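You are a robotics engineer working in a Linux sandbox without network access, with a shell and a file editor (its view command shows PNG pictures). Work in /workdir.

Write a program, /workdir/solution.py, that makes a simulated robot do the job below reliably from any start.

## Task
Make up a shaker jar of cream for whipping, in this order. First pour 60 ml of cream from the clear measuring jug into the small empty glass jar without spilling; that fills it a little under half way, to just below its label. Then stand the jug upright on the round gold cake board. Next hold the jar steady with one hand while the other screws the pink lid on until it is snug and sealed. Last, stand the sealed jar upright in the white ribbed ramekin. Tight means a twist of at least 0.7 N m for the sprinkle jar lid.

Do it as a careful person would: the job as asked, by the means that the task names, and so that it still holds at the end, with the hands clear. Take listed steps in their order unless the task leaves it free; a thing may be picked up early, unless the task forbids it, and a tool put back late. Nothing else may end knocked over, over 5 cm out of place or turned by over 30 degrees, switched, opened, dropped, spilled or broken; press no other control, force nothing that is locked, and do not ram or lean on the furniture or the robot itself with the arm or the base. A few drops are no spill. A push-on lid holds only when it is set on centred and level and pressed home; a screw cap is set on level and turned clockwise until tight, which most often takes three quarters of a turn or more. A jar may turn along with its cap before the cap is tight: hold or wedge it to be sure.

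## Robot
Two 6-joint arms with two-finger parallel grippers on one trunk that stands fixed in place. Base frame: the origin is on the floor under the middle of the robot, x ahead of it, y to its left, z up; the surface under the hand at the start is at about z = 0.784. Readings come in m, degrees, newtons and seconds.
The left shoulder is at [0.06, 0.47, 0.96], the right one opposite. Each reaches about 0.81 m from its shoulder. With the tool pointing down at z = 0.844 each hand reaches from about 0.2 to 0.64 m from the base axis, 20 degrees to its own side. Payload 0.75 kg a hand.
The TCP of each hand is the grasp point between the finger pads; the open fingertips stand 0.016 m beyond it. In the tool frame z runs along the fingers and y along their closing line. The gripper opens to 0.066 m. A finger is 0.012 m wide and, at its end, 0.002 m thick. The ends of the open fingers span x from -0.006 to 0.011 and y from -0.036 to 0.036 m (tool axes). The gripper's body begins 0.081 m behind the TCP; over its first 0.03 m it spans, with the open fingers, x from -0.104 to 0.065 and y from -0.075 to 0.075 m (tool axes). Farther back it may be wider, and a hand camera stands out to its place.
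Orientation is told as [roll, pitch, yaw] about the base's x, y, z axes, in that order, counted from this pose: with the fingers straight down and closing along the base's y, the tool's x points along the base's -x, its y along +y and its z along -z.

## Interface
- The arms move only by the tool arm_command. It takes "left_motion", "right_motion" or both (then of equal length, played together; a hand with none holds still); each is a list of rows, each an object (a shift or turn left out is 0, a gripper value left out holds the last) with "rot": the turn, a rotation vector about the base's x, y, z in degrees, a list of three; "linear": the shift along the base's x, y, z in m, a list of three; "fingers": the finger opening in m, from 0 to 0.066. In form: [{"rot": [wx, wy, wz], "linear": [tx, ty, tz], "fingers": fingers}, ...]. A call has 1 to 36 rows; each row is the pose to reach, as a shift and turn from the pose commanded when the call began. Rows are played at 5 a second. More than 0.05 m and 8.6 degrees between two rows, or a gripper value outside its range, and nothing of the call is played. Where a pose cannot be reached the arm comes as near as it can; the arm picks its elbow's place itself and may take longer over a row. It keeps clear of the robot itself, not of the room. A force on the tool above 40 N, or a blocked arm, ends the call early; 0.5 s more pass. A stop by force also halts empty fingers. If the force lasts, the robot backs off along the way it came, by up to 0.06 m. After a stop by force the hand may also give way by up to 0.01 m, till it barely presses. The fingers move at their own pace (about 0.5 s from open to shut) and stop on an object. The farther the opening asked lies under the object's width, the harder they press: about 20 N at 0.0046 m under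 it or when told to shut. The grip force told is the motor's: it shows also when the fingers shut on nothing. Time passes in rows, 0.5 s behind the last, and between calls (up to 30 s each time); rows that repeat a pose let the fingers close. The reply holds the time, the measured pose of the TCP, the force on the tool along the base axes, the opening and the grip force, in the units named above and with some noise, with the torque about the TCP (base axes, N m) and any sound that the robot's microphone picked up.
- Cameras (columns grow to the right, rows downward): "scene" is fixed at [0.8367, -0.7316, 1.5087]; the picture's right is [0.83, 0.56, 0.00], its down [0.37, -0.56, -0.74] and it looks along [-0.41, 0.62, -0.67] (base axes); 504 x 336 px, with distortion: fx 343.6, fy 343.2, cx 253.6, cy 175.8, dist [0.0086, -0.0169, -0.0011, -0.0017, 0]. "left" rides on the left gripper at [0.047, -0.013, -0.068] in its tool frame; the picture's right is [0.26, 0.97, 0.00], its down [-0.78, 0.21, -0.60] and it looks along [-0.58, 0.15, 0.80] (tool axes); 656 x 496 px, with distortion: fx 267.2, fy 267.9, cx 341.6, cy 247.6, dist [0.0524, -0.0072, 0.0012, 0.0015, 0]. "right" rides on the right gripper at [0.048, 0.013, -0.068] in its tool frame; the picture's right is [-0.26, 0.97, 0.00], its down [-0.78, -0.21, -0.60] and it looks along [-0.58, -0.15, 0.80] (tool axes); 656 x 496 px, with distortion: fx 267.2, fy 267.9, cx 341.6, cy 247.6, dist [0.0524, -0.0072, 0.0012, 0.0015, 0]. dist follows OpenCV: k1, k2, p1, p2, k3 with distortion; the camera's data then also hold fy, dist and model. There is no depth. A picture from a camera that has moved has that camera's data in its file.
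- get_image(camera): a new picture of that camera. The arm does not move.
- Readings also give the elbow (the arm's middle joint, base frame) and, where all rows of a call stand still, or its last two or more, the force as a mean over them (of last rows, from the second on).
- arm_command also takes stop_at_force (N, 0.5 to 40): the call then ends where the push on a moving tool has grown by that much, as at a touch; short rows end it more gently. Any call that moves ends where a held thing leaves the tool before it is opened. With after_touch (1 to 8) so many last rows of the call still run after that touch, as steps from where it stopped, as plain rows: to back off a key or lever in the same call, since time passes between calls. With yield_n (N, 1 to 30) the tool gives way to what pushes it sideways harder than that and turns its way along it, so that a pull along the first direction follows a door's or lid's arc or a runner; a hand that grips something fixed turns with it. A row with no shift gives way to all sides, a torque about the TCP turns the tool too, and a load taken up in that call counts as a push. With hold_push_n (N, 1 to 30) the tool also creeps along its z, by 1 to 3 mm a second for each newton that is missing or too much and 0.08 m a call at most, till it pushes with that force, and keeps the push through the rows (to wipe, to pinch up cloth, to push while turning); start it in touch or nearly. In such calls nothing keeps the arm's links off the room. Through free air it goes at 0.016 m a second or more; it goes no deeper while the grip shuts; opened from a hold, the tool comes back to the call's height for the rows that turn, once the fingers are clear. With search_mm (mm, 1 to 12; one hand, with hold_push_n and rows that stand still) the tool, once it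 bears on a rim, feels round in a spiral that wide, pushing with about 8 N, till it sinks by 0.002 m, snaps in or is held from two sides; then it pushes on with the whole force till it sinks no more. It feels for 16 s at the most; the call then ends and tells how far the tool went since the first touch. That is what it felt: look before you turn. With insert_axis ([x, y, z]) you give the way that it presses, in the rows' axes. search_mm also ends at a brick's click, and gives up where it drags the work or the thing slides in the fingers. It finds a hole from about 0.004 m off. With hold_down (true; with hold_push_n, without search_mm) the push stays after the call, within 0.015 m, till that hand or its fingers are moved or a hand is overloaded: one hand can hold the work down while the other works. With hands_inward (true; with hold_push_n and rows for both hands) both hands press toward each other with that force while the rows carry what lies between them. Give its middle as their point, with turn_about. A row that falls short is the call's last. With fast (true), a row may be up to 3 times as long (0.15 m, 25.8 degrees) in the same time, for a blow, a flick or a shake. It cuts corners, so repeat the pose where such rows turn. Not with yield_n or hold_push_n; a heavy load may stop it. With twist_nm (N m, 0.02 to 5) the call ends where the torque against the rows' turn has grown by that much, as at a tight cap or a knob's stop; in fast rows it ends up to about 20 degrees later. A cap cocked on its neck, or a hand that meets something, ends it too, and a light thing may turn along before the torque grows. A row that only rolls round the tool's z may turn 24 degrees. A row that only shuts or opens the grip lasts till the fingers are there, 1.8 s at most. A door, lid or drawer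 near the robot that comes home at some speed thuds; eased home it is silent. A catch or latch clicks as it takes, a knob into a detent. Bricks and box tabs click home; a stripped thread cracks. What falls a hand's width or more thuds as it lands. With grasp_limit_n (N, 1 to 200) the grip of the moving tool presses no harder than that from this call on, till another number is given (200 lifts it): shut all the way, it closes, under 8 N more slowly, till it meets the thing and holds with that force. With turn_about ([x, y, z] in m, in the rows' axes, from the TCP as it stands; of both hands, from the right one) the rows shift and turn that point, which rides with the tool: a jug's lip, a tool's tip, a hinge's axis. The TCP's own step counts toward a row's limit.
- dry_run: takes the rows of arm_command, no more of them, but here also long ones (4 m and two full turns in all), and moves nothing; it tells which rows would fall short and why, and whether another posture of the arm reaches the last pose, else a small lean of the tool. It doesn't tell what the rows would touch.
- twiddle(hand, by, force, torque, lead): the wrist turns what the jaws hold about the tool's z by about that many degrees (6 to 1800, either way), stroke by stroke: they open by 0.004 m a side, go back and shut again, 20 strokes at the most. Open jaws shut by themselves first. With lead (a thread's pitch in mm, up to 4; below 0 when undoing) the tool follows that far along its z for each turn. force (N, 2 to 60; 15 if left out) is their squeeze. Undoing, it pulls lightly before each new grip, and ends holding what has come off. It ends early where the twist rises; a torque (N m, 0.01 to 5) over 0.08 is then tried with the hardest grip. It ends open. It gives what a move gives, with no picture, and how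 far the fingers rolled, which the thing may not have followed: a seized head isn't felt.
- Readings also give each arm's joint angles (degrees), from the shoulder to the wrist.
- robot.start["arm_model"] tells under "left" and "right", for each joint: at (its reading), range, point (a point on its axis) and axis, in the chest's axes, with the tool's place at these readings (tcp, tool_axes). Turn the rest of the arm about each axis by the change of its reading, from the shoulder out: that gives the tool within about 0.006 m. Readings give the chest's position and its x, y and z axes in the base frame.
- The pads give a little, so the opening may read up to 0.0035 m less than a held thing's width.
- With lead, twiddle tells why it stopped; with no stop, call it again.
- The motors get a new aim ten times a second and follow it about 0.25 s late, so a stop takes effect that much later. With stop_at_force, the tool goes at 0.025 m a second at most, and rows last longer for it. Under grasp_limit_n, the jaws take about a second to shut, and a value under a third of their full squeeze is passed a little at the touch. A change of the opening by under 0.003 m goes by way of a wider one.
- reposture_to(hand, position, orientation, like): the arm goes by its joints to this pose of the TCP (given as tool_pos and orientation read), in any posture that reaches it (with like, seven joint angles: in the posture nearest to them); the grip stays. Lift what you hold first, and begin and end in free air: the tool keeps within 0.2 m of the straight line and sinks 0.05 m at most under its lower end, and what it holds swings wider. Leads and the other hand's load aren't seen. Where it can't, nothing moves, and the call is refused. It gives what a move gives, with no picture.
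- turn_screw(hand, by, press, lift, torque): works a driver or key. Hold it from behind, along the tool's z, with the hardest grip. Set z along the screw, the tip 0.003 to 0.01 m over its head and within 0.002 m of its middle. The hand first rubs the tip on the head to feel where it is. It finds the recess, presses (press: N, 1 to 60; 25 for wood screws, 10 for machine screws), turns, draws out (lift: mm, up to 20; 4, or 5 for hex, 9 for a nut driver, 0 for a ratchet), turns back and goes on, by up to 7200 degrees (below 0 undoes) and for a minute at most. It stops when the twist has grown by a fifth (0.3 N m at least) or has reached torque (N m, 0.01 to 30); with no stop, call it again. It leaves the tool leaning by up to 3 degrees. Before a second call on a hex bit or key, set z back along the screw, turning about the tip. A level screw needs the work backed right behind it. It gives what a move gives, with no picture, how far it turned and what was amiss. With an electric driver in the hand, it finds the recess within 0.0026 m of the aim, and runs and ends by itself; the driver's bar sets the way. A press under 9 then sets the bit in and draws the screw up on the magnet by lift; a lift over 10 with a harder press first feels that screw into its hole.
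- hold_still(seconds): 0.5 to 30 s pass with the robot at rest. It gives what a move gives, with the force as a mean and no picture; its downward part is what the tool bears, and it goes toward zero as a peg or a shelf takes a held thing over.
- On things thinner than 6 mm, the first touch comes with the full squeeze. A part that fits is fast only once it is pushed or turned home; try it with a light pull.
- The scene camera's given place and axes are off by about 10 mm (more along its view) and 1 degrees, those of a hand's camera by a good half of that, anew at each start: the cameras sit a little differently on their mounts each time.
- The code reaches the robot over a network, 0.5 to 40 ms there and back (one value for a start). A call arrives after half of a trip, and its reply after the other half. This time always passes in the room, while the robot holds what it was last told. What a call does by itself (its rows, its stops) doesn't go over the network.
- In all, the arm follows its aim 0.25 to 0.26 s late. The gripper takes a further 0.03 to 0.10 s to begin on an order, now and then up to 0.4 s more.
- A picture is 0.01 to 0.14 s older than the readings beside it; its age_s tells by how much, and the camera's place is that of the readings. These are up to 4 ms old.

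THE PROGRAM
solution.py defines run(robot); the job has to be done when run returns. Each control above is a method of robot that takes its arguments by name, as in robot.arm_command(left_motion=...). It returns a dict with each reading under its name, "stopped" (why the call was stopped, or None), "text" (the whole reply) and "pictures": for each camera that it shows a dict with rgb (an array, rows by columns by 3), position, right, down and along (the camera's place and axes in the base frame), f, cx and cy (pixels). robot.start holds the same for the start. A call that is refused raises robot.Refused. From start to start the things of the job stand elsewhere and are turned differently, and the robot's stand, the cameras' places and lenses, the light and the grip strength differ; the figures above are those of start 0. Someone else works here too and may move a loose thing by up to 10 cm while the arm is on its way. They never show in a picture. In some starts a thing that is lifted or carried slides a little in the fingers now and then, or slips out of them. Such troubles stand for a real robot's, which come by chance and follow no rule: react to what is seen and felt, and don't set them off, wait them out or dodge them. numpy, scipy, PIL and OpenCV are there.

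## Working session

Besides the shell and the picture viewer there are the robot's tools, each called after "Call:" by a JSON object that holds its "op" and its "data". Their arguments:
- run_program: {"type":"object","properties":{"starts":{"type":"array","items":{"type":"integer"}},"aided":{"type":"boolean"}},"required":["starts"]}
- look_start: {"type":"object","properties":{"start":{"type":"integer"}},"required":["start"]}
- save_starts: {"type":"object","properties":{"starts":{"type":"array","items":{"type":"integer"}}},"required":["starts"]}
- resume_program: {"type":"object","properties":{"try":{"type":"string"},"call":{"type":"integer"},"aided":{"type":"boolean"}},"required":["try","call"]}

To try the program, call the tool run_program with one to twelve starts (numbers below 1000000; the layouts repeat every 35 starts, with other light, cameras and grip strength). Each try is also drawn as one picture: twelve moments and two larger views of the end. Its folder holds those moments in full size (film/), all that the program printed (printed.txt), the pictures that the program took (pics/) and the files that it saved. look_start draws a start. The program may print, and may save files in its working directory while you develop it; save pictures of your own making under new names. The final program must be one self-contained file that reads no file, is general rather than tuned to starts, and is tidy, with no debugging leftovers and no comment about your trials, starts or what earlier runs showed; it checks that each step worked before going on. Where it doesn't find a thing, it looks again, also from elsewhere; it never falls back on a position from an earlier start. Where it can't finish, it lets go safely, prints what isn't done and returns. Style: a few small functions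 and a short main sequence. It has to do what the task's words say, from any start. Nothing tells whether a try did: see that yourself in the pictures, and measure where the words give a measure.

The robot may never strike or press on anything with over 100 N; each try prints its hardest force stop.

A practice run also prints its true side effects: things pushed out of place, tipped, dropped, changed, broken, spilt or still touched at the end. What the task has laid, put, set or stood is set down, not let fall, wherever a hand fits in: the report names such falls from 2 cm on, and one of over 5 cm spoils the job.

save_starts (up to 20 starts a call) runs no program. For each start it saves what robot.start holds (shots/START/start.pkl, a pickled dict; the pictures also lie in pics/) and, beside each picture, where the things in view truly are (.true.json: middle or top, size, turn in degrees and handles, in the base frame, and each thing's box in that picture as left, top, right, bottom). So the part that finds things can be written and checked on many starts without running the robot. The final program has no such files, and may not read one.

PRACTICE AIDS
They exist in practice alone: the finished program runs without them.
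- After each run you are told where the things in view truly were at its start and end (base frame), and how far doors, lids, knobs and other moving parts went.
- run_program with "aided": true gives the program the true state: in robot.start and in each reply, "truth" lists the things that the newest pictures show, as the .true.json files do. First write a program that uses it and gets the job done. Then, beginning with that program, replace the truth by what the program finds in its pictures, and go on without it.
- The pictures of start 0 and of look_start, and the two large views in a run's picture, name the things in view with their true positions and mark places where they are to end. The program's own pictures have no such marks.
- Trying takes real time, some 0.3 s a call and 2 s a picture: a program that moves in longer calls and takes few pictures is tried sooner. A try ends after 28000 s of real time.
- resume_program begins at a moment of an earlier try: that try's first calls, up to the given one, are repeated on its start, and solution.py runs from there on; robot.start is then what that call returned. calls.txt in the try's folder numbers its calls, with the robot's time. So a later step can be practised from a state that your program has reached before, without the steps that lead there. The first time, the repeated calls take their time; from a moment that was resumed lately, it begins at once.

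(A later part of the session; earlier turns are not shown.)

```bash
cd /workdir && cat src/a_geometry.py src/b_view.py src/c_find.py
```

```text
"""Make up a shaker jar of cream: pour, park the jug, screw the lid on, stand the jar in the ramekin.

Lengths are in metres and angles in degrees. Poses are 4 x 4 matrices in the base frame.
"""
import itertools
from collections import namedtuple
from contextlib import contextmanager, suppress
from functools import partial

import cv2
import numpy as np
from scipy.optimize import brentq, least_squares
from scipy.spatial.distance import cdist
from scipy.spatial.transform import Rotation

TABLE = 0.784
UP = np.array([0.0, 0.0, 1.0])


class Trouble(Exception):
    """A step did not go as planned and has to be taken up afresh."""


# ---------------------------------------------------------------- geometry

def turn(axis, angle):
    """Rotation about the x, y or z axis; an array of angles gives a stack of poses."""
    a = np.radians(angle)
    i, j = {'x': (1, 2), 'y': (2, 0), 'z': (0, 1)}[axis]
    pose = np.tile(np.eye(4), np.shape(a) + (1, 1))
    pose[..., i, i] = pose[..., j, j] = np.cos(a)
    pose[..., j, i], pose[..., i, j] = np.sin(a), -np.sin(a)
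    return pose


def shift(x=0.0, y=0.0, z=0.0):
    """Translation; arrays give a stack of poses."""
    xyz = np.stack(np.broadcast_arrays(x, y, z), -1)
    pose = np.tile(np.eye(4), xyz.shape[:-1] + (1, 1))
    pose[..., :3, 3] = xyz
    return pose


def nudge(rotation, offset):
    """Pose made of a rotation vector and a translation."""
    pose = shift(*offset)
    pose[:3, :3] = cv2.Rodrigues(np.radians(np.asarray(rotation, float)))[0]
    return pose


def on_table(xy, yaw=0.0, height=0.0):
    return shift(xy[0], xy[1], TABLE + height) @ turn('z', yaw)


def lifted(pose, height):
    """The pose moved straight up or down to that height above the table."""
    return shift(z=TABLE + height - pose[..., 2, 3]) @ pose


def pointing(dip):
    """Tool attitude: fingers along +x and dipping below the level, the hand camera underneath."""
    return turn('y', 90 + dip)


def place(pose):
    return pose[..., :3, 3]


def moved(pose, points):
    return points @ np.swapaxes(pose[..., :3, :3], -1, -2) + pose[..., None, :3, 3]


def length(vector):
    return np.linalg.norm(vector, axis=-1)


def bearing(vector):
    return np.degrees(np.arctan2(vector[..., 1], vector[..., 0]))


def wrap(angle):
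    return (angle + 180) % 360 - 180


def rotation_between(a, b):
    """Rotation vector, in base axes, that turns pose a into pose b."""
    return Rotation.from_matrix(b[..., :3, :3] @ np.swapaxes(a[..., :3, :3], -1, -2)).as_rotvec(degrees=True)


def line(a, b, step=0.012, swing=3.0):
    """Poses on the straight way from a to b, without a."""
    rotation, offset = rotation_between(a, b), place(b) - place(a)
    count = int(max(length(offset) / step, length(rotation) / swing)) + 1
    part = np.arange(1, count + 1)[:, None] / count
    poses = shift(*(place(a) + part * offset).T)
    poses[:, :3, :3] = Rotation.from_rotvec(part * rotation, degrees=True).as_matrix() @ a[:3, :3]
    return poses


def route(*poses, **pace):
    return np.concatenate([line(a, b, **pace) for a, b in zip(poses, poses[1:])])


def circle(radius, height, count=90):
    a = np.linspace(0, 2 * np.pi, count, endpoint=False)
    return np.c_[radius * np.cos(a), radius * np.sin(a), np.full(count, height)]


# ---------------------------------------------------------------- kinematics

SHOULDER = {'left': np.array([0.06, 0.47, 0.96]), 'right': np.array([0.06, -0.47, 0.96])}
JOINT_SIGNS = {'left': np.array([-1, 1, 1, -1, 1, -1]), 'right': np.ones(6)}
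UPPER_ARM, FOREARM, HAND, ELBOW_BEND = 0.30585, 0.300, 0.1997, 11.227
JOINT_LOW = np.array([-120, -100, 28, -175, -105, -175])
JOINT_HIGH = np.array([120, 70, 165, 175, 126, 175])
SHOULDER_DOWN, CLOCKWISE = np.eye(6)[[1, 5]]


def limbs(side, q):
    """Poses of the elbow, the wrist and the tool for joint angles q (one set or a stack)."""
    q = np.moveaxis(np.asarray(q, float), -1, 0)
    elbow = shift(*SHOULDER[side]) @ turn('z', q[0]) @ turn('y', q[1] + ELBOW_BEND) @ shift(z=UPPER_ARM)
    wrist = elbow @ turn('y', q[2] - ELBOW_BEND) @ shift(z=FOREARM)
    return elbow, wrist, wrist @ turn('z', q[3]) @ turn('y', q[4]) @ turn('z', q[5]) @ shift(z=HAND)


def forward(side, q):
    return limbs(side, q)[2]


def inverse(side, pose, bend):
    """Joint angles for tool poses, with the wrist bent the way of the sign bend; NaN if out of reach."""
    wrist = place(pose) - HAND * pose[..., :3, 2] - SHOULDER[side]
    span = length(wrist)
    span = np.where((span > 0.05) & (span < UPPER_ARM + FOREARM - 0.003), span, np.nan)
    lean = np.arctan2(length(wrist[..., :2]), wrist[..., 2])
    upper = np.degrees(lean - np.arccos((UPPER_ARM**2 + span**2 - FOREARM**2) / (2 * UPPER_ARM * span)))
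    fore = np.degrees(lean + np.arccos((FOREARM**2 + span**2 - UPPER_ARM**2) / (2 * FOREARM * span)))
    m = turn('y', -fore) @ turn('z', -bearing(wrist)) @ pose
    hand = np.degrees([np.arctan2(bend * m[..., 1, 2], bend * m[..., 0, 2]),
                       bend * np.arccos(np.clip(m[..., 2, 2], -1, 1)),
                       np.arctan2(bend * m[..., 2, 1], -bend * m[..., 2, 0])])
    return np.stack([bearing(wrist), upper - ELBOW_BEND, fore - upper + ELBOW_BEND, *hand], -1)


# ---------------------------------------------------------------- pictures

class View:
    """A picture with the pose of its camera.

    Its colours are told relative to the table, as brightness, red minus green and green minus blue.
    """

    def __init__(self, picture, arm=None):
        self.lens = [picture[key] for key in ('f', 'fy', 'cx', 'cy')] + list(picture['dist'][:4])
        u, _, v = np.linalg.svd(np.array([picture['right'], picture['down'], picture['along']]).T)
        self.told = shift(*picture['position'])
        self.told[:3, :3] = u @ v
        self.arm, self.q = arm, arm.q if arm else None
        self.pose = arm.model.camera(self.q, self.told) if arm else self.told
        rgb = cv2.GaussianBlur(picture['rgb'].astype(np.float32), (0, 0), 0.7)
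        red, green, blue = cv2.split(rgb / self.table_colour(rgb))
        self.colour = np.dstack([(red + green + blue) / 3, red - green, green - blue])
        dark = (self.colour[..., 0] < 0.38) & (np.abs(self.colour[..., 1:]).max(2) < 0.07)
        dark = cv2.morphologyEx(dark.astype(np.float32), cv2.MORPH_OPEN, np.ones((3, 3)))
        self.hidden = cv2.dilate(dark, np.ones((5, 5)))

    def table_colour(self, rgb):
        x, y = np.meshgrid(np.arange(0.22, 0.72, 0.01), np.arange(-0.45, 0.3, 0.01))
        seen = sample(rgb, self.project(np.dstack([x, y, 0 * x + TABLE])))
        seen = seen[np.isfinite(seen).all(-1)]
        if len(seen) < 50:
            seen = rgb[::8, ::8].reshape(-1, 3)
        light = seen.mean(1) + 1
        table = light > 0.72 * np.percentile(light, 85)
        return (np.median(seen[table] / light[table, None], 0) * np.median(light[table]) + 1).astype(np.float32)

    def project(self, points, pose=None):
        return project(self.lens, self.pose if pose is None else pose, points)

    def scale(self, point):
        """Pixels to the metre at that point."""
        ray = point - place(self.pose)
        return self.lens[0] / max(ray @ self.pose[:3, 2], 0.6 * length(ray))


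def project(lens, pose, points):
    fx, fy, cx, cy, k1, k2, p1, p2 = lens
    seen = (points - pose[..., None, :3, 3]) @ pose[..., :3, :3]
    depth = np.maximum(seen[..., 2], 0.4 * length(seen[..., :2]) + 1e-6)
    x, y = seen[..., 0] / depth, seen[..., 1] / depth
    r = x * x + y * y
    gain = 1 + k1 * r + k2 * r * r
    return np.stack([fx * (x * gain + 2 * p1 * x * y + p2 * (r + 2 * x * x)) + cx,
                     fy * (y * gain + p1 * (r + 2 * y * y) + 2 * p2 * x * y) + cy], -1)


def sample(image, pixels):
    """Values of an image at a table of pixel positions; NaN outside it."""
    return cv2.remap(image, pixels.astype(np.float32), None, cv2.INTER_LINEAR,
                     borderMode=cv2.BORDER_CONSTANT, borderValue=(np.nan,) * 4)


def ramp(value, low, high):
    return np.clip((value - low) / (high - low), 0, 1)


def gold(light, red, yellow):
    return np.minimum(ramp(yellow, 0.12, 0.2), ramp(red, -0.02, 0.02))


def pink(light, red, yellow):
    return np.minimum(ramp(red, 0.03, 0.16), ramp(-yellow, -0.03, 0.01))


def rosy(light, red, yellow):
    return ramp(red - np.maximum(yellow, 0), -0.04, 0.14)


def creamy(light, red, yellow):
    return np.minimum(ramp(yellow - np.maximum(red, 0), 0.015, 0.05), ramp(-red, -0.08, -0.05)) * ramp(light, 0.5, 0.7)


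def chalky(light, red, yellow):
    return np.where((np.abs(red) > 0.06) | (yellow > 0.1), 0.5, ramp(light, 0.62, 1.02))


def brightness(light, red, yellow):
    return light


def redness(light, red, yellow):
    return red


def yellowness(light, red, yellow):
    return yellow


def pale_yellowness(light, red, yellow):
    return 0.1 * light + np.minimum(yellow, np.maximum(0.3 - yellow, 0))


class Kind:
    """What a round thing looks like.

    It shows its tint in the band of radii mark, at the given height, and not in the bands blank.
    Its outline is that of the circles (radius, height), and the value of edge falls by step or more across it.
    """

    def __init__(self, tint, height, mark, blank, match, circles, edge, step, size, thin=False):
        self.tint, self.height, self.mark, self.blank, self.match = tint, height, mark, blank, match
        self.points = np.concatenate([circle(*c) for c in circles])
        self.edge, self.step, self.thin = edge, step, thin
        self.radius, self.top = size


KINDS = {
    'board': Kind(gold, 0.002, (0.06, 0.08), [(0.089, 0.098)], 0.55,
                  [(0.0842, 0.002)], yellowness, 0.06, (0.085, 0.003)),
    'lid': Kind(pink, 0.008, (0, 0.019), [(0.027, 0.034)], 0.6,
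                [(0.0218, 0), (0.0216, 0.0135)], redness, 0.04, (0.022, 0.015)),
    'jug': Kind(creamy, 0.016, (0, 0.046), [(0.058, 0.068)], 0.5,
                [(0.0485, 0.003), (0.0503, 0.030)], pale_yellowness, 0.015, (0.061, 0.146)),
    'jar': Kind(rosy, 0.0755, (0.0188, 0.022), [(0.008, 0.014), (0.027, 0.031)], 0.33,
                [(0.0204, 0.0755)], redness, 0.03, (0.026, 0.094), thin=True),
    'shaker': Kind(pink, 0.088, (0, 0.019), [(0.029, 0.036)], 0.55,
                   [(0.0214, 0.0748), (0.0216, 0.095)], redness, 0.04, (0.026, 0.098)),
    'ramekin': Kind(chalky, 0.046, (0.041, 0.046), [(0.018, 0.036)], 0.4,
                    [(0.0431, 0.0455)], brightness, 0.03, (0.045, 0.046), thin=True),
}


def from_above(views, height, centre, span, step):
    """A grid of places round centre, and each view's colours at them at that height."""
    ticks = [middle + np.arange(-half, half, step) for middle, half in zip(centre, np.broadcast_to(span, 2))]
    grid = np.dstack(np.meshgrid(*ticks, [TABLE + height]))
    layers = []
    for view in views:
        pixels = view.project(grid)
        layers.append(np.where(sample(view.hidden, pixels)[..., None] == 0, sample(view.colour, pixels), np.nan))
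    return grid[..., :2], np.array(layers)


def search(views, name, near=(0.48, -0.03), span=(0.35, 0.42)):
    """The place on the table, within span of near, that looks most like the thing; None if none does."""
    kind = KINDS[name]
    step, rim = min(0.003, (kind.mark[1] - kind.mark[0]) / 2), kind.blank[-1][1] + 0.01
    grid, layers = from_above(views, kind.height, near, np.add(span, rim), step)
    tint = kind.tint(*np.moveaxis(layers, -1, 0))
    total, seen = np.nansum(tint, 0).astype(np.float32), np.isfinite(tint).sum(0).astype(np.float32)
    ticks = np.arange(-int(rim / step), int(rim / step) + 1) * step
    radius = np.hypot(*np.meshgrid(ticks, ticks))

    def band_mean(band):
        kernel = ((radius >= band[0]) & (radius <= band[1])).astype(np.float32)
        kernel /= kernel.sum()
        return cv2.filter2D(total, -1, kernel) / np.maximum(cv2.filter2D(seen, -1, kernel), 0.55 + 0.15 * len(views))

    match = band_mean(kind.mark) - np.max([band_mean(band) for band in kind.blank], 0)
    match[(np.abs(grid - near) > span).any(-1)] = 0
    best = np.unravel_index(match.argmax(), match.shape)
    return grid[best] if match[best] > kind.match else None


def outline(view, kind, pose, reach, points=None):
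    """Points of the thing's outline, where the picture shows each within reach pixels, and the normals there."""
    points = kind.points if points is None else points
    pixels = view.project(moved(pose, points))
    if not kind.thin:
        order = cv2.convexHull(pixels.astype(np.float32), returnPoints=False)[:, 0]
        points, pixels = points[order], pixels[order]
    normals = (np.roll(pixels, -1, 0) - np.roll(pixels, 1, 0))[:, ::-1] * (1, -1)
    normals *= np.sign(np.sum((pixels - pixels.mean(0)) * normals)) / (length(normals)[:, None] + 1e-9)
    apart = max(4, int(4 * 0.0045 * view.scale(place(pose) + kind.height * UP))) if kind.thin else 4
    offsets = np.arange(-4 * reach - apart, 4 * reach + apart + 1) / 4
    profile = kind.edge(*cv2.split(sample(view.colour, pixels[:, None] + normals[:, None] * offsets[:, None])))
    inside, middle, outside = profile[:, :-2 * apart], profile[:, apart:-apart], profile[:, 2 * apart:]
    strength = np.nan_to_num(middle - (inside + outside) / 2 if kind.thin else inside - outside, nan=-1)
    strength = cv2.blur(strength, (apart // 2 * 2 - 1, 1))
    found = pixels + normals * offsets[apart + strength.argmax(1), None]
    good = (strength.max(1) > kind.step) & (kind.thin | (sample(view.hidden, found[None])[0] == 0))
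    lens = place(np.linalg.inv(pose) @ view.pose)
    if kind.thin and lens[2] < kind.height + 0.02:
        good &= points[:, :2] @ lens[:2] > kind.radius**2
    return points[good], found[good], normals[good]


def tempered(miss):
    """A miss, in units of its noise, that counts for little more once it is plainly too large."""
    return miss / (1 + miss**2) ** 0.35


def fit_outline(views, name, guesses, pivot, spread, shape=None, share=0.11):
    """The thing's pose as refined from the best of the guesses; None unless well over that share of its outline fits.

    It may turn about and shift along the axes of the pose pivot by about spread.
    If its outline depends on its pose, shape gives the points for a pose.
    """
    kind = KINDS[name]

    def refine(guess):
        def posed(x):
            return pivot @ nudge(*np.split(x * spread, 2)) @ np.linalg.inv(pivot) @ guess

        def misses(x):
            return np.concatenate([np.sum((view.project(moved(posed(x), points)) - pixels) * normals, 1)
                                   for view, (points, pixels, normals) in zip(views, edges)])

        x, scales = np.zeros(6), [view.scale(place(guess @ shift(z=kind.height))) for view in views]
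        for slack, noise in ((0.008, 4), (0.005, 2.5), (0.003, 1.5), (0.002, 1)):
            points = shape(posed(x)) if shape else kind.points
            edges = [outline(view, kind, posed(x), int(slack * scale) + 2, points) for view, scale in zip(views, scales)]
            x = least_squares(lambda x: np.r_[tempered(misses(x) / noise), 2 * x / noise], x, ftol=1e-4).x
        near = np.repeat([max(1.5, 0.0012 * scale) for scale in scales], [len(edge[0]) for edge in edges])
        return np.sum(np.abs(misses(x)) < near), posed(x)

    counts, poses = zip(*map(refine, np.reshape(guesses, (-1, 4, 4))))
    chosen = np.argmax(np.array(counts) > 0.93 * max(counts))
    fit_outline.last = [int(count) for count in counts], place(poses[chosen]) - place(np.reshape(guesses, (-1, 4, 4))[0])
    return poses[chosen] if counts[chosen] > 10 + share * 90 * len(views) else None


CREAM, PORTION = 205e-6, 60e-6
JAR_FLOOR, JAR_AREA = 0.003, np.pi * 0.0242**2
JUG_FLOOR, JUG_BRIM = circle(0.0485, 0.003), circle(0.058, 0.145)


def cream_points(volume, pose):
    """The corners of that volume of cream in a jug with that pose, in the jug's axes."""
    rise, out = np.meshgrid(np.arange(0.5, 60) / 60, np.sqrt(np.arange(0.5, 12) / 12))
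    wall = JUG_FLOOR + rise[..., None, None] * (JUG_BRIM - JUG_FLOOR)
    heights = (wall * np.stack([out, out, np.ones_like(out)], -1)[:, :, None]) @ pose[2, :3]
    shares = np.pi * length(wall[..., :2])**2 * 0.142 / heights.size
    level = brentq(lambda z: np.sum(shares * ramp(z - heights, -0.0012, 0.0012)) - volume, -0.2, 0.2)
    wet = (level - JUG_FLOOR @ pose[2, :3]) / np.maximum((JUG_BRIM - JUG_FLOOR) @ pose[2, :3], 1e-3)
    return np.r_[JUG_FLOOR[wet > 0], (JUG_FLOOR + np.minimum(wet, 1)[:, None] * (JUG_BRIM - JUG_FLOOR))[wet > 0]]


HANDLE_LINE = np.array([(0.066, 0.132), (0.072, 0.132), (0.078, 0.1315), (0.084, 0.130), (0.090, 0.126), (0.094, 0.120)]
                       + [(0.0928 + 0.032 * height, height) for height in np.arange(0.112, 0.03, -0.007)])


def handle_match(view, poses):
    """For each pose of the jug, how well the picture shows both edges of its handle there."""
    spine = np.insert(HANDLE_LINE, 1, 0, 1)
    along = np.gradient(spine, axis=0)
    along /= length(along)[:, None]
    middle = view.project(moved(poses, spine))
    run, wide, thick = (view.project(moved(poses, spine + offset)) - middle
                        for offset in (0.005 * along, (0, 0.011, 0), 0.005 * np.cross(along, (0, 1, 0))))
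    normal = run[..., ::-1] * (1, -1) / (length(run)[..., None] + 1e-9)
    half = np.hypot(np.sum(wide * normal, -1), np.sum(thick * normal, -1))[..., None]
    shade = np.where(view.hidden > 0, np.nan, view.colour @ np.float32((1, 1, 0)))
    steps = [sample(shade, middle + way * normal * (half + 1.2)) - sample(shade, middle + way * normal * (half - 1.2))
             for way in (1, -1)]
    steps = np.clip(np.nan_to_num(steps), -0.02, 0.04)
    return (steps.min(0) + steps.mean(0)).mean(1) / 0.08


NUMERALS = np.concatenate([circle(0.0505 + 0.066 * height, height, 180)[135:142] for height in (0.036, 0.0665, 0.095, 0.121)])


def scale_match(view, poses):
    """For each pose of the jug, how well the picture shows the red numerals of its scale there."""
    on, above, below = (sample(view.colour, view.project(moved(poses, NUMERALS + rise * UP)))[..., 1]
                        for rise in (0, 0.008, -0.008))
    return np.clip(np.nan_to_num(on - (above + below) / 2), -0.03, 0.06).mean(1) / 0.03


def table_map(views, spots):
    """Places on the table that are well clear of its edges, and posts (x, y, radius, top) for all else on it."""
    step = 0.005
    grid, layers = from_above(views, 0.025, (0.52, 0.05), (0.4, 0.6), step)
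    plain = (layers[..., 0] > 0.75) & (np.abs(layers[..., 1:]).max(-1) < 0.025)
    bare = (plain.sum(0) > 0.3 * np.isfinite(layers[..., 0]).sum(0)).astype(np.uint8)
    _, labels, sizes, _ = cv2.connectedComponentsWithStats(cv2.morphologyEx(bare, cv2.MORPH_OPEN, np.ones((5, 5))))
    top = (labels == 1 + sizes[1:, cv2.CC_STAT_AREA].argmax()).astype(np.uint8)
    table = cv2.fillConvexPoly(np.zeros_like(top), cv2.convexHull(cv2.findNonZero(top)), 1)
    taken = (1 - top) & (np.abs(grid - (0.52, 0.02)) < (0.28, 0.48)).all(-1)
    for name, spot in spots.items():
        taken[length(grid - spot) < KINDS[name].radius + 0.012] = 0
    taken = cv2.morphologyEx(taken, cv2.MORPH_OPEN, np.ones((5, 5)))
    depth, posts = step * cv2.distanceTransform(taken, cv2.DIST_L2, 5), []
    while depth.max() > 1.5 * step:
        distance = length(grid - (middle := grid.reshape(-1, 2)[depth.argmax()]))
        bulky = taken[distance < 0.08].sum() * step**2 > 0.003
        posts.append([*middle, depth.max() + step, 0.09 if bulky else 0.06])
        depth[distance <= depth.max() + step] = 0
    inner = cv2.erode(table, np.ones((21, 21)), borderValue=0) > 0
    return grid[::6, ::6][inner[::6, ::6]], np.reshape(posts, (-1, 4))
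```

```bash
cd /workdir && cat src/d_calib.py src/e_arm.py src/f_plan.py
```

```text
# ---------------------------------------------------------------- calibration

class Model:
    """How an arm differs from its readings: camera turn and shift, joint offsets and shoulder shift."""

    SPREAD = np.r_[[0.25] * 3, [0.005] * 3, [0.4] * 3, [2.0] * 3, 0.003, 0.002, 0.002]

    def __init__(self, side):
        self.side, self.errors = side, np.zeros(15)

    def limbs(self, q):
        return [shift(*self.errors[12:]) @ pose for pose in limbs(self.side, q + self.errors[6:12])]

    def tool(self, q):
        return self.limbs(q)[2]

    def joints(self, pose, bend):
        return inverse(self.side, shift(*-self.errors[12:]) @ pose, bend) - self.errors[6:12]

    def camera(self, q, told):
        mount = np.linalg.inv(forward(self.side, q)) @ told
        return self.tool(q) @ shift(*self.errors[3:6]) @ mount @ nudge(self.errors[:3], (0, 0, 0))


def fit_models(views, spots, sightings, noise):
    """Adjust the arm models and the things' places to sightings (view index, name, points, pixels, normals).

    Returns each thing's mean miss in pixels.
    """
    names = sorted({sighting[1] for sighting in sightings})
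    models = list({view.arm.model: None for view in views})
    counts = [len(sighting[2]) for sighting in sightings]
    shot = np.repeat([sighting[0] for sighting in sightings], counts)
    thing = np.repeat([names.index(sighting[1]) for sighting in sightings], counts)
    points, pixels, normals = (np.concatenate(column) for column in list(zip(*sightings))[2:])
    owner = np.array([models.index(view.arm.model) for view in views])
    q, told = np.array([view.q for view in views]), np.array([view.told for view in views])
    lens = np.array([view.lens for view in views])[shot].T[..., None]
    poses = told.copy()

    def misses(x):
        for i, model in enumerate(models):
            model.errors = x[15 * i:15 * i + 15] * Model.SPREAD
            poses[owner == i] = model.camera(q[owner == i], told[owner == i])
        feet = np.insert(x[15 * len(models):].reshape(-1, 2), 2, TABLE, 1)
        shown = project(lens, poses[shot], (points + feet[thing])[:, None])[:, 0]
        miss = np.sum((shown - pixels) * normals, 1) / noise
        return np.r_[tempered(miss), x[:15 * len(models)]]

    guess = np.concatenate([model.errors / Model.SPREAD for model in models] + [spots[name] for name in names])
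    x = least_squares(misses, guess, x_scale='jac', ftol=1e-4, max_nfev=15).x
    miss = np.abs(misses(x)[:len(thing)]) * noise
    spots.update(zip(names, x[15 * len(models):].reshape(-1, 2)))
    for view, pose in zip(views, poses):
        view.pose = pose
    return {name: miss[thing == i].mean() for i, name in enumerate(names)}


def calibrate(views, spots):
    """Find the arms' errors from many views: first by the things' middles, then by their outlines."""
    for span, noise in ((0.11, 5.0), (0.03, 3.0)):
        middles = []
        for (i, view), name in itertools.product(enumerate(views), ('board', 'lid', 'jug')):
            spot = search([view], name, spots[name], span)
            if spot is not None:
                middle = np.tile(KINDS[name].height * UP, (2, 1))
                middles.append((i, name, middle, view.project(moved(on_table(spot), middle)), np.eye(2)))
        fit_models(views, spots, middles, noise)
    spots['jar'] = search(views, 'jar')
    for reach, noise in ((5, 2.0), (3, 1.0), (2, 0.7)):
        edges = [(i, name, *outline(view, KINDS[name], on_table(spots[name]), reach))
                 for i, view in enumerate(views) for name in ('board', 'lid', 'jug', 'jar') if spots[name] is not None]
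        miss = fit_models(views, spots, edges, noise)
    return miss


# ---------------------------------------------------------------- arms

OPEN = 0.066
PARKED = np.array([0.0, -20, 90, 0, 90, 0])
SAG = np.array([0, -1, -0.35, 0, 0, 0])
FRICTION = np.array([0.12, 1.1, 0.45, 0.3, 0.45, 0.33])
GRIPPED = {'jug': (0.0008, 0.024), 'jar': (0.044, 0.056), 'lid': (0.036, 0.047), 'shaker': (0.036, 0.056)}
SEATS = {'board': (0.06, 0.002), 'ramekin': (0.03, 0.011)}


class Arm:
    """One arm. Its joints stick, so each is commanded beyond its aim by its sag and its friction."""

    def __init__(self, cell, side):
        self.cell, self.side, self.model = cell, side, Model(side)
        self.sag, self.friction = SAG.copy(), FRICTION.copy()
        self.aim = self.command = self.q
        self.around, self.load, self.grip, self.bare_sag = None, None, None, None
        self.shunned = []

    def reading(self, name):
        return np.array(self.cell.reply[f'{self.side}_{name}'])

    @property
    def q(self):
        coarse = np.delete(self.reading('joint angles'), 2) * JOINT_SIGNS[self.side]
        roll, pitch, yaw = self.reading('orientation')
        told = shift(*self.reading('tool_pos')) @ turn('z', yaw) @ turn('y', pitch) @ turn('x', roll) @ pointing(90)
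        fine = inverse(self.side, told, np.sign(coarse[4]))
        return fine if np.abs(fine - coarse).max() < 0.3 else coarse

    @property
    def pose(self):
        return self.model.tool(self.q)

    @property
    def bend(self):
        return np.sign(self.q[4])

    @property
    def gap(self):
        return float(self.reading('finger_gap'))

    @property
    def load_pose(self):
        return self.pose @ np.linalg.inv(self.grip)

    def grips(self, name):
        least, most = GRIPPED[name]
        return least < self.gap < most

    def jump(self, q, splits=3):
        """Go to q by the joints, through free air. If that is refused, get the wrist over in shorter legs and use rows."""
        pose = forward(self.side, q + self.sag)
        angles = Rotation.from_matrix((pose @ pointing(90))[:3, :3]).as_euler('xyz', degrees=True)
        like = np.insert(q * JOINT_SIGNS[self.side], 2, 0)
        try:
            stopped = self.cell.call('reposture_to', hand=self.side, position=place(pose).tolist(),
                                     orientation=angles.tolist(), like=like.tolist())
        except Trouble:
            if np.sign(q[4]) == self.bend or not splits:
                return self.swing(q)
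            self.jump(max(np.linspace(self.q, q, 6)[2:4], key=lambda between: abs(between[4])), splits - 1)
            return self.jump(q, splits - 1)
        self.aim, self.command = q, q + self.sag
        if stopped or np.abs(self.q - q).max() > 15:
            self.aim, self.command = self.q, self.q + self.sag
            raise Trouble(stopped or f'the {self.side} arm took another posture')

    def play(self, commands, fingers=None, **options):
        """Play joint commands as rows. Returns True if the twist asked for in options ended them."""
        commands = np.concatenate([np.linspace(a, b, 1 + len(line(*forward(self.side, [a, b]), 0.045, 8.3)))[1:]
                                   for a, b in zip([self.command, *commands], commands)])
        for first in range(0, len(commands), 36):
            begin, part = forward(self.side, self.command), commands[first:first + 36]
            rows = [{'linear': (place(pose) - place(begin)).tolist(), 'rot': rotation_between(begin, pose).tolist(),
                     **({} if fingers is None else {'fingers': fingers})} for pose in forward(self.side, part)]
            stopped = self.cell.call('arm_command', **{f'{self.side}_motion': rows}, **options)
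            self.command = part[-1]
            if stopped:
                self.aim, self.command = self.q, self.q + self.sag
                if 'torque grew' in stopped:
                    return True
                if 'reach' in stopped or not self.load:
                    self.shunned.append(part[-1])
                raise Trouble(stopped)
        return False

    def follow(self, path, learn=True):
        """Follow a joint path; unless something bears the hand up, learn sag and friction from where it comes to rest."""
        way = np.clip(np.diff([self.q, *path], axis=0) / 0.08, -1, 1)
        commands = path + self.sag + self.friction * way
        self.play([*commands, commands[-1], commands[-1], path[-1] + self.sag])
        self.aim = path[-1]
        if self.load and not self.grips(self.load):
            raise Trouble(f'the {self.load} has slipped out of the hand')
        if learn and self.miss[2] < 0.006:
            miss, share = np.clip(self.aim - self.q, -1.5, 1.5), 0.8 if len(path) > 1 else 0.5
            self.sag = np.clip(self.sag + share * miss * np.abs(way[-1]), SAG - 2.5, SAG + 2.5)
            self.friction = np.clip(self.friction + (1 - share) * miss * way[-1], 0.2 * FRICTION, 1.6 * FRICTION)

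    def swing(self, q):
        count = int(np.abs(q - self.q).max() / 2.5) + 1
        self.follow(np.linspace(self.q, q, count + 1)[1:])

    def trace(self, poses, learn=True):
        path = self.model.joints(poses, self.bend)
        if not np.abs(np.diff([self.q, *path], axis=0)).max() < 30:
            raise Trouble(f'the {self.side} arm cannot follow its way')
        self.follow(path, learn)

    def glide(self, *poses, learn=True, **pace):
        self.trace(route(self.pose, *poses, **pace), learn)

    @property
    def miss(self):
        return place(self.pose) - place(self.model.tool(self.aim))

    def settle(self, within=0.001):
        for _ in range(4):
            if length(self.miss) > within or np.abs(self.aim - self.q).max() > 600 * within:
                self.follow(self.aim[None])

    def set_fingers(self, gap):
        self.play([self.command] * 2, fingers=gap)
        if gap and abs(self.gap - gap) > 0.003:
            self.cell.call('hold_still', seconds=0.7)


class Cell:
    """The robot, its latest readings, and where the things are known to stand."""

    def __init__(self, robot):
        self.robot, self.reply = robot, robot.start
        self.arms = self.left, self.right = Arm(self, 'left'), Arm(self, 'right')
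        self.things, self.free_spots, self.clutter = {}, [], [(0.5, 0, 1, 0.16)]
        self.calibrated, self.level, self.turned, self.sealed = False, JAR_FLOOR, 0, False
        self.dice, self.troubles = np.random.default_rng(0), set()

    def call(self, control, **arguments):
        """Use one of the robot's controls. Returns why it ended early, if it did."""
        try:
            self.reply = getattr(self.robot, control)(**arguments)
        except self.robot.Refused as refusal:
            raise Trouble(f'{control} was refused: {refusal}') from refusal
        return self.reply['stopped'] or ('out of reach' if 'out of reach' in self.reply['text'] else None)

    def view(self, arm=None, wait=0.5):
        """A new picture from that arm's camera, or else from the scene camera."""
        camera = arm.side if arm else 'scene'
        if arm and wait:
            self.call('hold_still', seconds=wait)
        return View(self.robot.get_image(camera=camera)['pictures'][camera], arm)

    def note(self, trouble):
        """Tell of a trouble. If it came up before, the arms shun their present postures from now on."""
        print(f'Looking again: {trouble}.')
        if trouble in self.troubles:
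            for arm in self.arms:
                arm.shunned.append(arm.q)
        self.troubles.add(trouble)

    def other(self, arm):
        return self.right if arm is self.left else self.left

    def holder(self, name):
        return next((arm for arm in self.arms if arm.load == name), None)

    def shape(self, name):
        return partial(cream_points, CREAM - JAR_AREA * (self.level - JAR_FLOOR)) if name == 'jug' else None

    def floor(self, name, spot):
        """The height of what the thing stands on at that spot."""
        base = 'ramekin' if name == 'shaker' else 'board'
        radius, height = SEATS[base]
        return height if name != base and length(spot - self.spot(base)) < radius else 0.0

    @contextmanager
    def supposing(self, name, pose):
        """Lets a job be planned as if the thing stood at that pose."""
        real, loads = self.things[name], [arm.load for arm in self.arms]
        self.things[name], self.left.load, self.right.load = pose, None, None
        yield
        self.things[name], self.left.load, self.right.load = real, *loads

    def spot(self, name):
        return place(self.things[name])[:2]

    def posts(self, without=()):
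        """Upright cylinders (x, y, radius, top) that the hands must keep clear of."""
        skipped = {'board', self.left.load, self.right.load, *without}
        posts = [(*place(pose)[:2], KINDS[name].radius, place(pose)[2] - TABLE + KINDS[name].top)
                 for name, pose in self.things.items() if name not in skipped]
        if 'jug' in self.things.keys() - skipped:
            posts += [(*place(self.things['jug'] @ shift(x))[:2], 0.016, 0.146) for x in (-0.056, 0.07, 0.088)]
        return np.array([*posts, *self.clutter])


# ---------------------------------------------------------------- planning

LENS_AT = np.array([0.047, 0, -0.068])
HAND_BALLS = np.array([(0.051, 0.009, -0.08, 0.014), (0.051, -0.009, -0.08, 0.014), (-0.087, 0, -0.114, 0.03),
                       (-0.005, 0, -0.125, 0.036), (0, 0, -0.165, 0.036), (0, 0, -0.2, 0.04)]
                      + [(0, y, -0.09, 0.022) for y in (-0.058, -0.03, 0, 0.03, 0.058)])
FINGER_BALLS = np.array([(0.0025, 0.001, 0.01, 0.007), (0.002, 0.003, -0.004, 0.01), (0.009, 0.009, -0.022, 0.011),
                         (-0.007, 0.009, -0.022, 0.011), (0.017, 0.014, -0.044, 0.013), (-0.017, 0.014, -0.044, 0.013)])
LOAD_BALLS = {'lid': np.array([(0, 0, 0.016, 0.023)]),
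              **dict.fromkeys(('jar', 'shaker'), np.array([(0, 0, 0.021, 0.027), (0, 0, 0.065, 0.027)])),
              'jug': np.array([(0, 0, 0.06, 0.056), (0, 0, 0.11, 0.06), (0.094, 0, 0.036, 0.012)]
                              + [(*point, 0.018) for point in circle(0.037, 0.016, 10)])}
PLATFORM_FRONT, PLATFORM_TOP = 0.185, 0.838
AMPLE, ENOUGH = 0.02, 0.006


def balls_at(poses, balls):
    centres = moved(poses, balls[:, :3])
    return np.concatenate([centres, np.broadcast_to(balls[:, 3:], centres.shape[:-1] + (1,))], -1)


def arm_balls(arm, q, gap):
    """Balls (x, y, z, radius) that cover the forearm and the hand."""
    _, wrist, tool = arm.model.limbs(q)
    finger = FINGER_BALLS + (0, gap / 2, 0, 0)
    forearm = np.array([(0, 0, -back, 0.036) for back in np.arange(0.055, FOREARM, 0.06)])
    return np.concatenate([balls_at(tool, np.r_[HAND_BALLS, finger, finger * (1, -1, 1, 1)]), balls_at(wrist, forearm)], -2)


def all_balls(arm, q=None):
    """The balls of the arm and its load as it stands, or over all the postures q."""
    q = arm.q if q is None else np.asarray(q)
    balls = [arm_balls(arm, q, arm.gap)]
    if arm.load:
        balls.append(balls_at(arm.model.tool(q) @ np.linalg.inv(arm.grip), LOAD_BALLS[arm.load]))
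    return np.concatenate(balls, -2).reshape(-1, 4)


def clearance(balls, posts, others):
    """The least distance from each set of balls to the posts, the robot's own stand and the other balls."""
    def outside(across, above):
        return np.where(np.minimum(across, above) > 0, np.hypot(across, above), np.maximum(across, above))

    flat = balls.reshape(-1, 4)
    posts = np.r_[posts, [(*shoulder[:2], 0.075, 0.22) for shoulder in SHOULDER.values()]]
    gaps = [outside(cdist(flat[:, :2], posts[:, :2]) - posts[:, 2], flat[:, 2:3] - TABLE - posts[:, 3]).min(1),
            outside(flat[:, 0] - PLATFORM_FRONT, flat[:, 2] - PLATFORM_TOP),
            np.where(flat[:, 2] - flat[:, 3] < TABLE - 0.007, 0, np.inf)]
    if len(others):
        gaps.append((cdist(flat[:, :3], others[:, :3]) - others[:, 3]).min(1) - 0.015)
    return (np.min(gaps, 0) - flat[:, 3]).reshape(balls.shape[:-1]).min(-1)


def raised(arm, q, part=1.0):
    """The posture with the arm swung up about its shoulder, that part of the way to above all things."""
    tool = place(arm.model.tool(q)) - SHOULDER[arm.side]
    out = np.maximum(length(tool[..., :2]) * np.cos(np.radians(bearing(tool) - q[..., 0])), 0.2)
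    angle = np.clip(np.degrees((TABLE + 0.27 - SHOULDER[arm.side][2] - tool[..., 2]) / out), 0, 55)
    return q - np.multiply.outer(angle * part, SHOULDER_DOWN)


def rate(arm, ways, bend, posts, gap=OPEN, others=(), load=None, swung=True):
    """Room to spare, up to AMPLE, on each of many ways of tool poses; below zero where a way is barred.

    A degree from a joint's limit counts as a millimetre, and near a shunned posture there is only just enough.
    If swung, the arm swings down to a way's first pose. The load is given by its balls in the tool's axes.
    """
    q = arm.model.joints(ways, bend)
    spare = np.minimum(np.minimum(q - JOINT_LOW, JOINT_HIGH - q).min(-1), bend * q[..., 4] - 8).min(-1)
    passable = (np.abs(np.diff(q, axis=1)) < 100).all((1, 2))
    room = np.where(passable & (spare > 0), np.minimum(spare / 1000, AMPLE), -1.0)
    for posture in arm.shunned:
        room[(np.abs(q - posture).max(2).min(1) < 10) & (room > ENOUGH)] = 1.05 * ENOUGH
    fit = np.flatnonzero(room > 0)
    for some in np.array_split(fit, len(fit) // 200 + 1) if len(fit) else ():
        postures = np.concatenate([q[some]] + [raised(arm, q[some, :1], part) for part in (0.15, 0.35, 0.6, 1) if swung], 1)
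        balls = arm_balls(arm, postures, gap)
        if load is not None:
            balls = np.concatenate([balls, balls_at(arm.model.tool(postures), load)], -2)
        room[some] = np.minimum(room[some], clearance(balls, posts, others).min(1))
    return room


def sees(tools, point, screens=()):
    """For each tool pose, whether its camera has the point in its picture, past the open fingers and the balls screens."""
    ray = moved(np.linalg.inv(tools), point[None])[:, 0] - LENS_AT
    ahead, upward, aside = ray @ (-0.59, 0, 0.81), ray @ (0.81, 0, 0.59), np.abs(ray[:, 1])
    shown = (aside < 0.95 * ahead) & (np.abs(upward) < 0.8 * ahead - 0.2 * aside)
    for to_finger in (0.018, 0.044):
        reach = to_finger / (aside + 1e-9)
        x, _, z = (LENS_AT + ray * reach[:, None]).T
        shown &= (reach > 1) | (z > 0.018) | (np.abs(x - 0.001) > 0.017 - 0.36 * z)
    if len(screens):
        way, balls = moved(tools, LENS_AT[None])[:, 0] - point, screens[:, :3] - point
        along = np.clip(way @ balls.T / length(way)[:, None] ** 2, 0, 1)
        shown &= (length(along[..., None] * way[:, None] - balls) > screens[:, 3]).all(1)
    return shown


def free_way(arm, q):
    """The postures by way of which the arm gets from above its place to above the posture q, or None."""
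    here, there = raised(arm, arm.q), raised(arm, q)
    folded = [np.r_[posture[0], PARKED[1:3], posture[3:]] for posture in (here, there)]
    aside = [np.r_[-25 * JOINT_SIGNS[arm.side][0], posture[1:]] for posture in folded]
    choices = [[there], [*folded, there], [PARKED, there], [folded[0], *aside, folded[1], there]]
    posts, others = arm.cell.posts(), all_balls(arm.cell.other(arm))

    def room(stops):
        postures = np.concatenate([np.linspace(a, b, 15)[1:] for a, b in zip([here] + stops, stops)])
        return min(clearance(arm_balls(arm, postures, arm.gap), posts, others).min(), AMPLE)

    stops = max(choices, key=room)
    return stops if room(stops) > min(0, room([here]) - 0.005) else None


def travel(arm, q):
    """Bring the hand to the posture q by way of the air above all things. It may turn over, so it must hold no cream."""
    stops = free_way(arm, q) if arm.load in (None, 'lid') else None
    if stops is None:
        raise Trouble(f'no free way for the {arm.side} arm')
    if length(raised(arm, arm.q) - arm.q) > 3:
        arm.swing(raised(arm, arm.q))
    for stop in stops:
        arm.jump(stop)
    if length(stops[-1] - q) > 0:
        arm.swing(q)


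def park(arm):
    if np.abs(arm.q - PARKED).max() > 5:
        travel(arm, PARKED)
```

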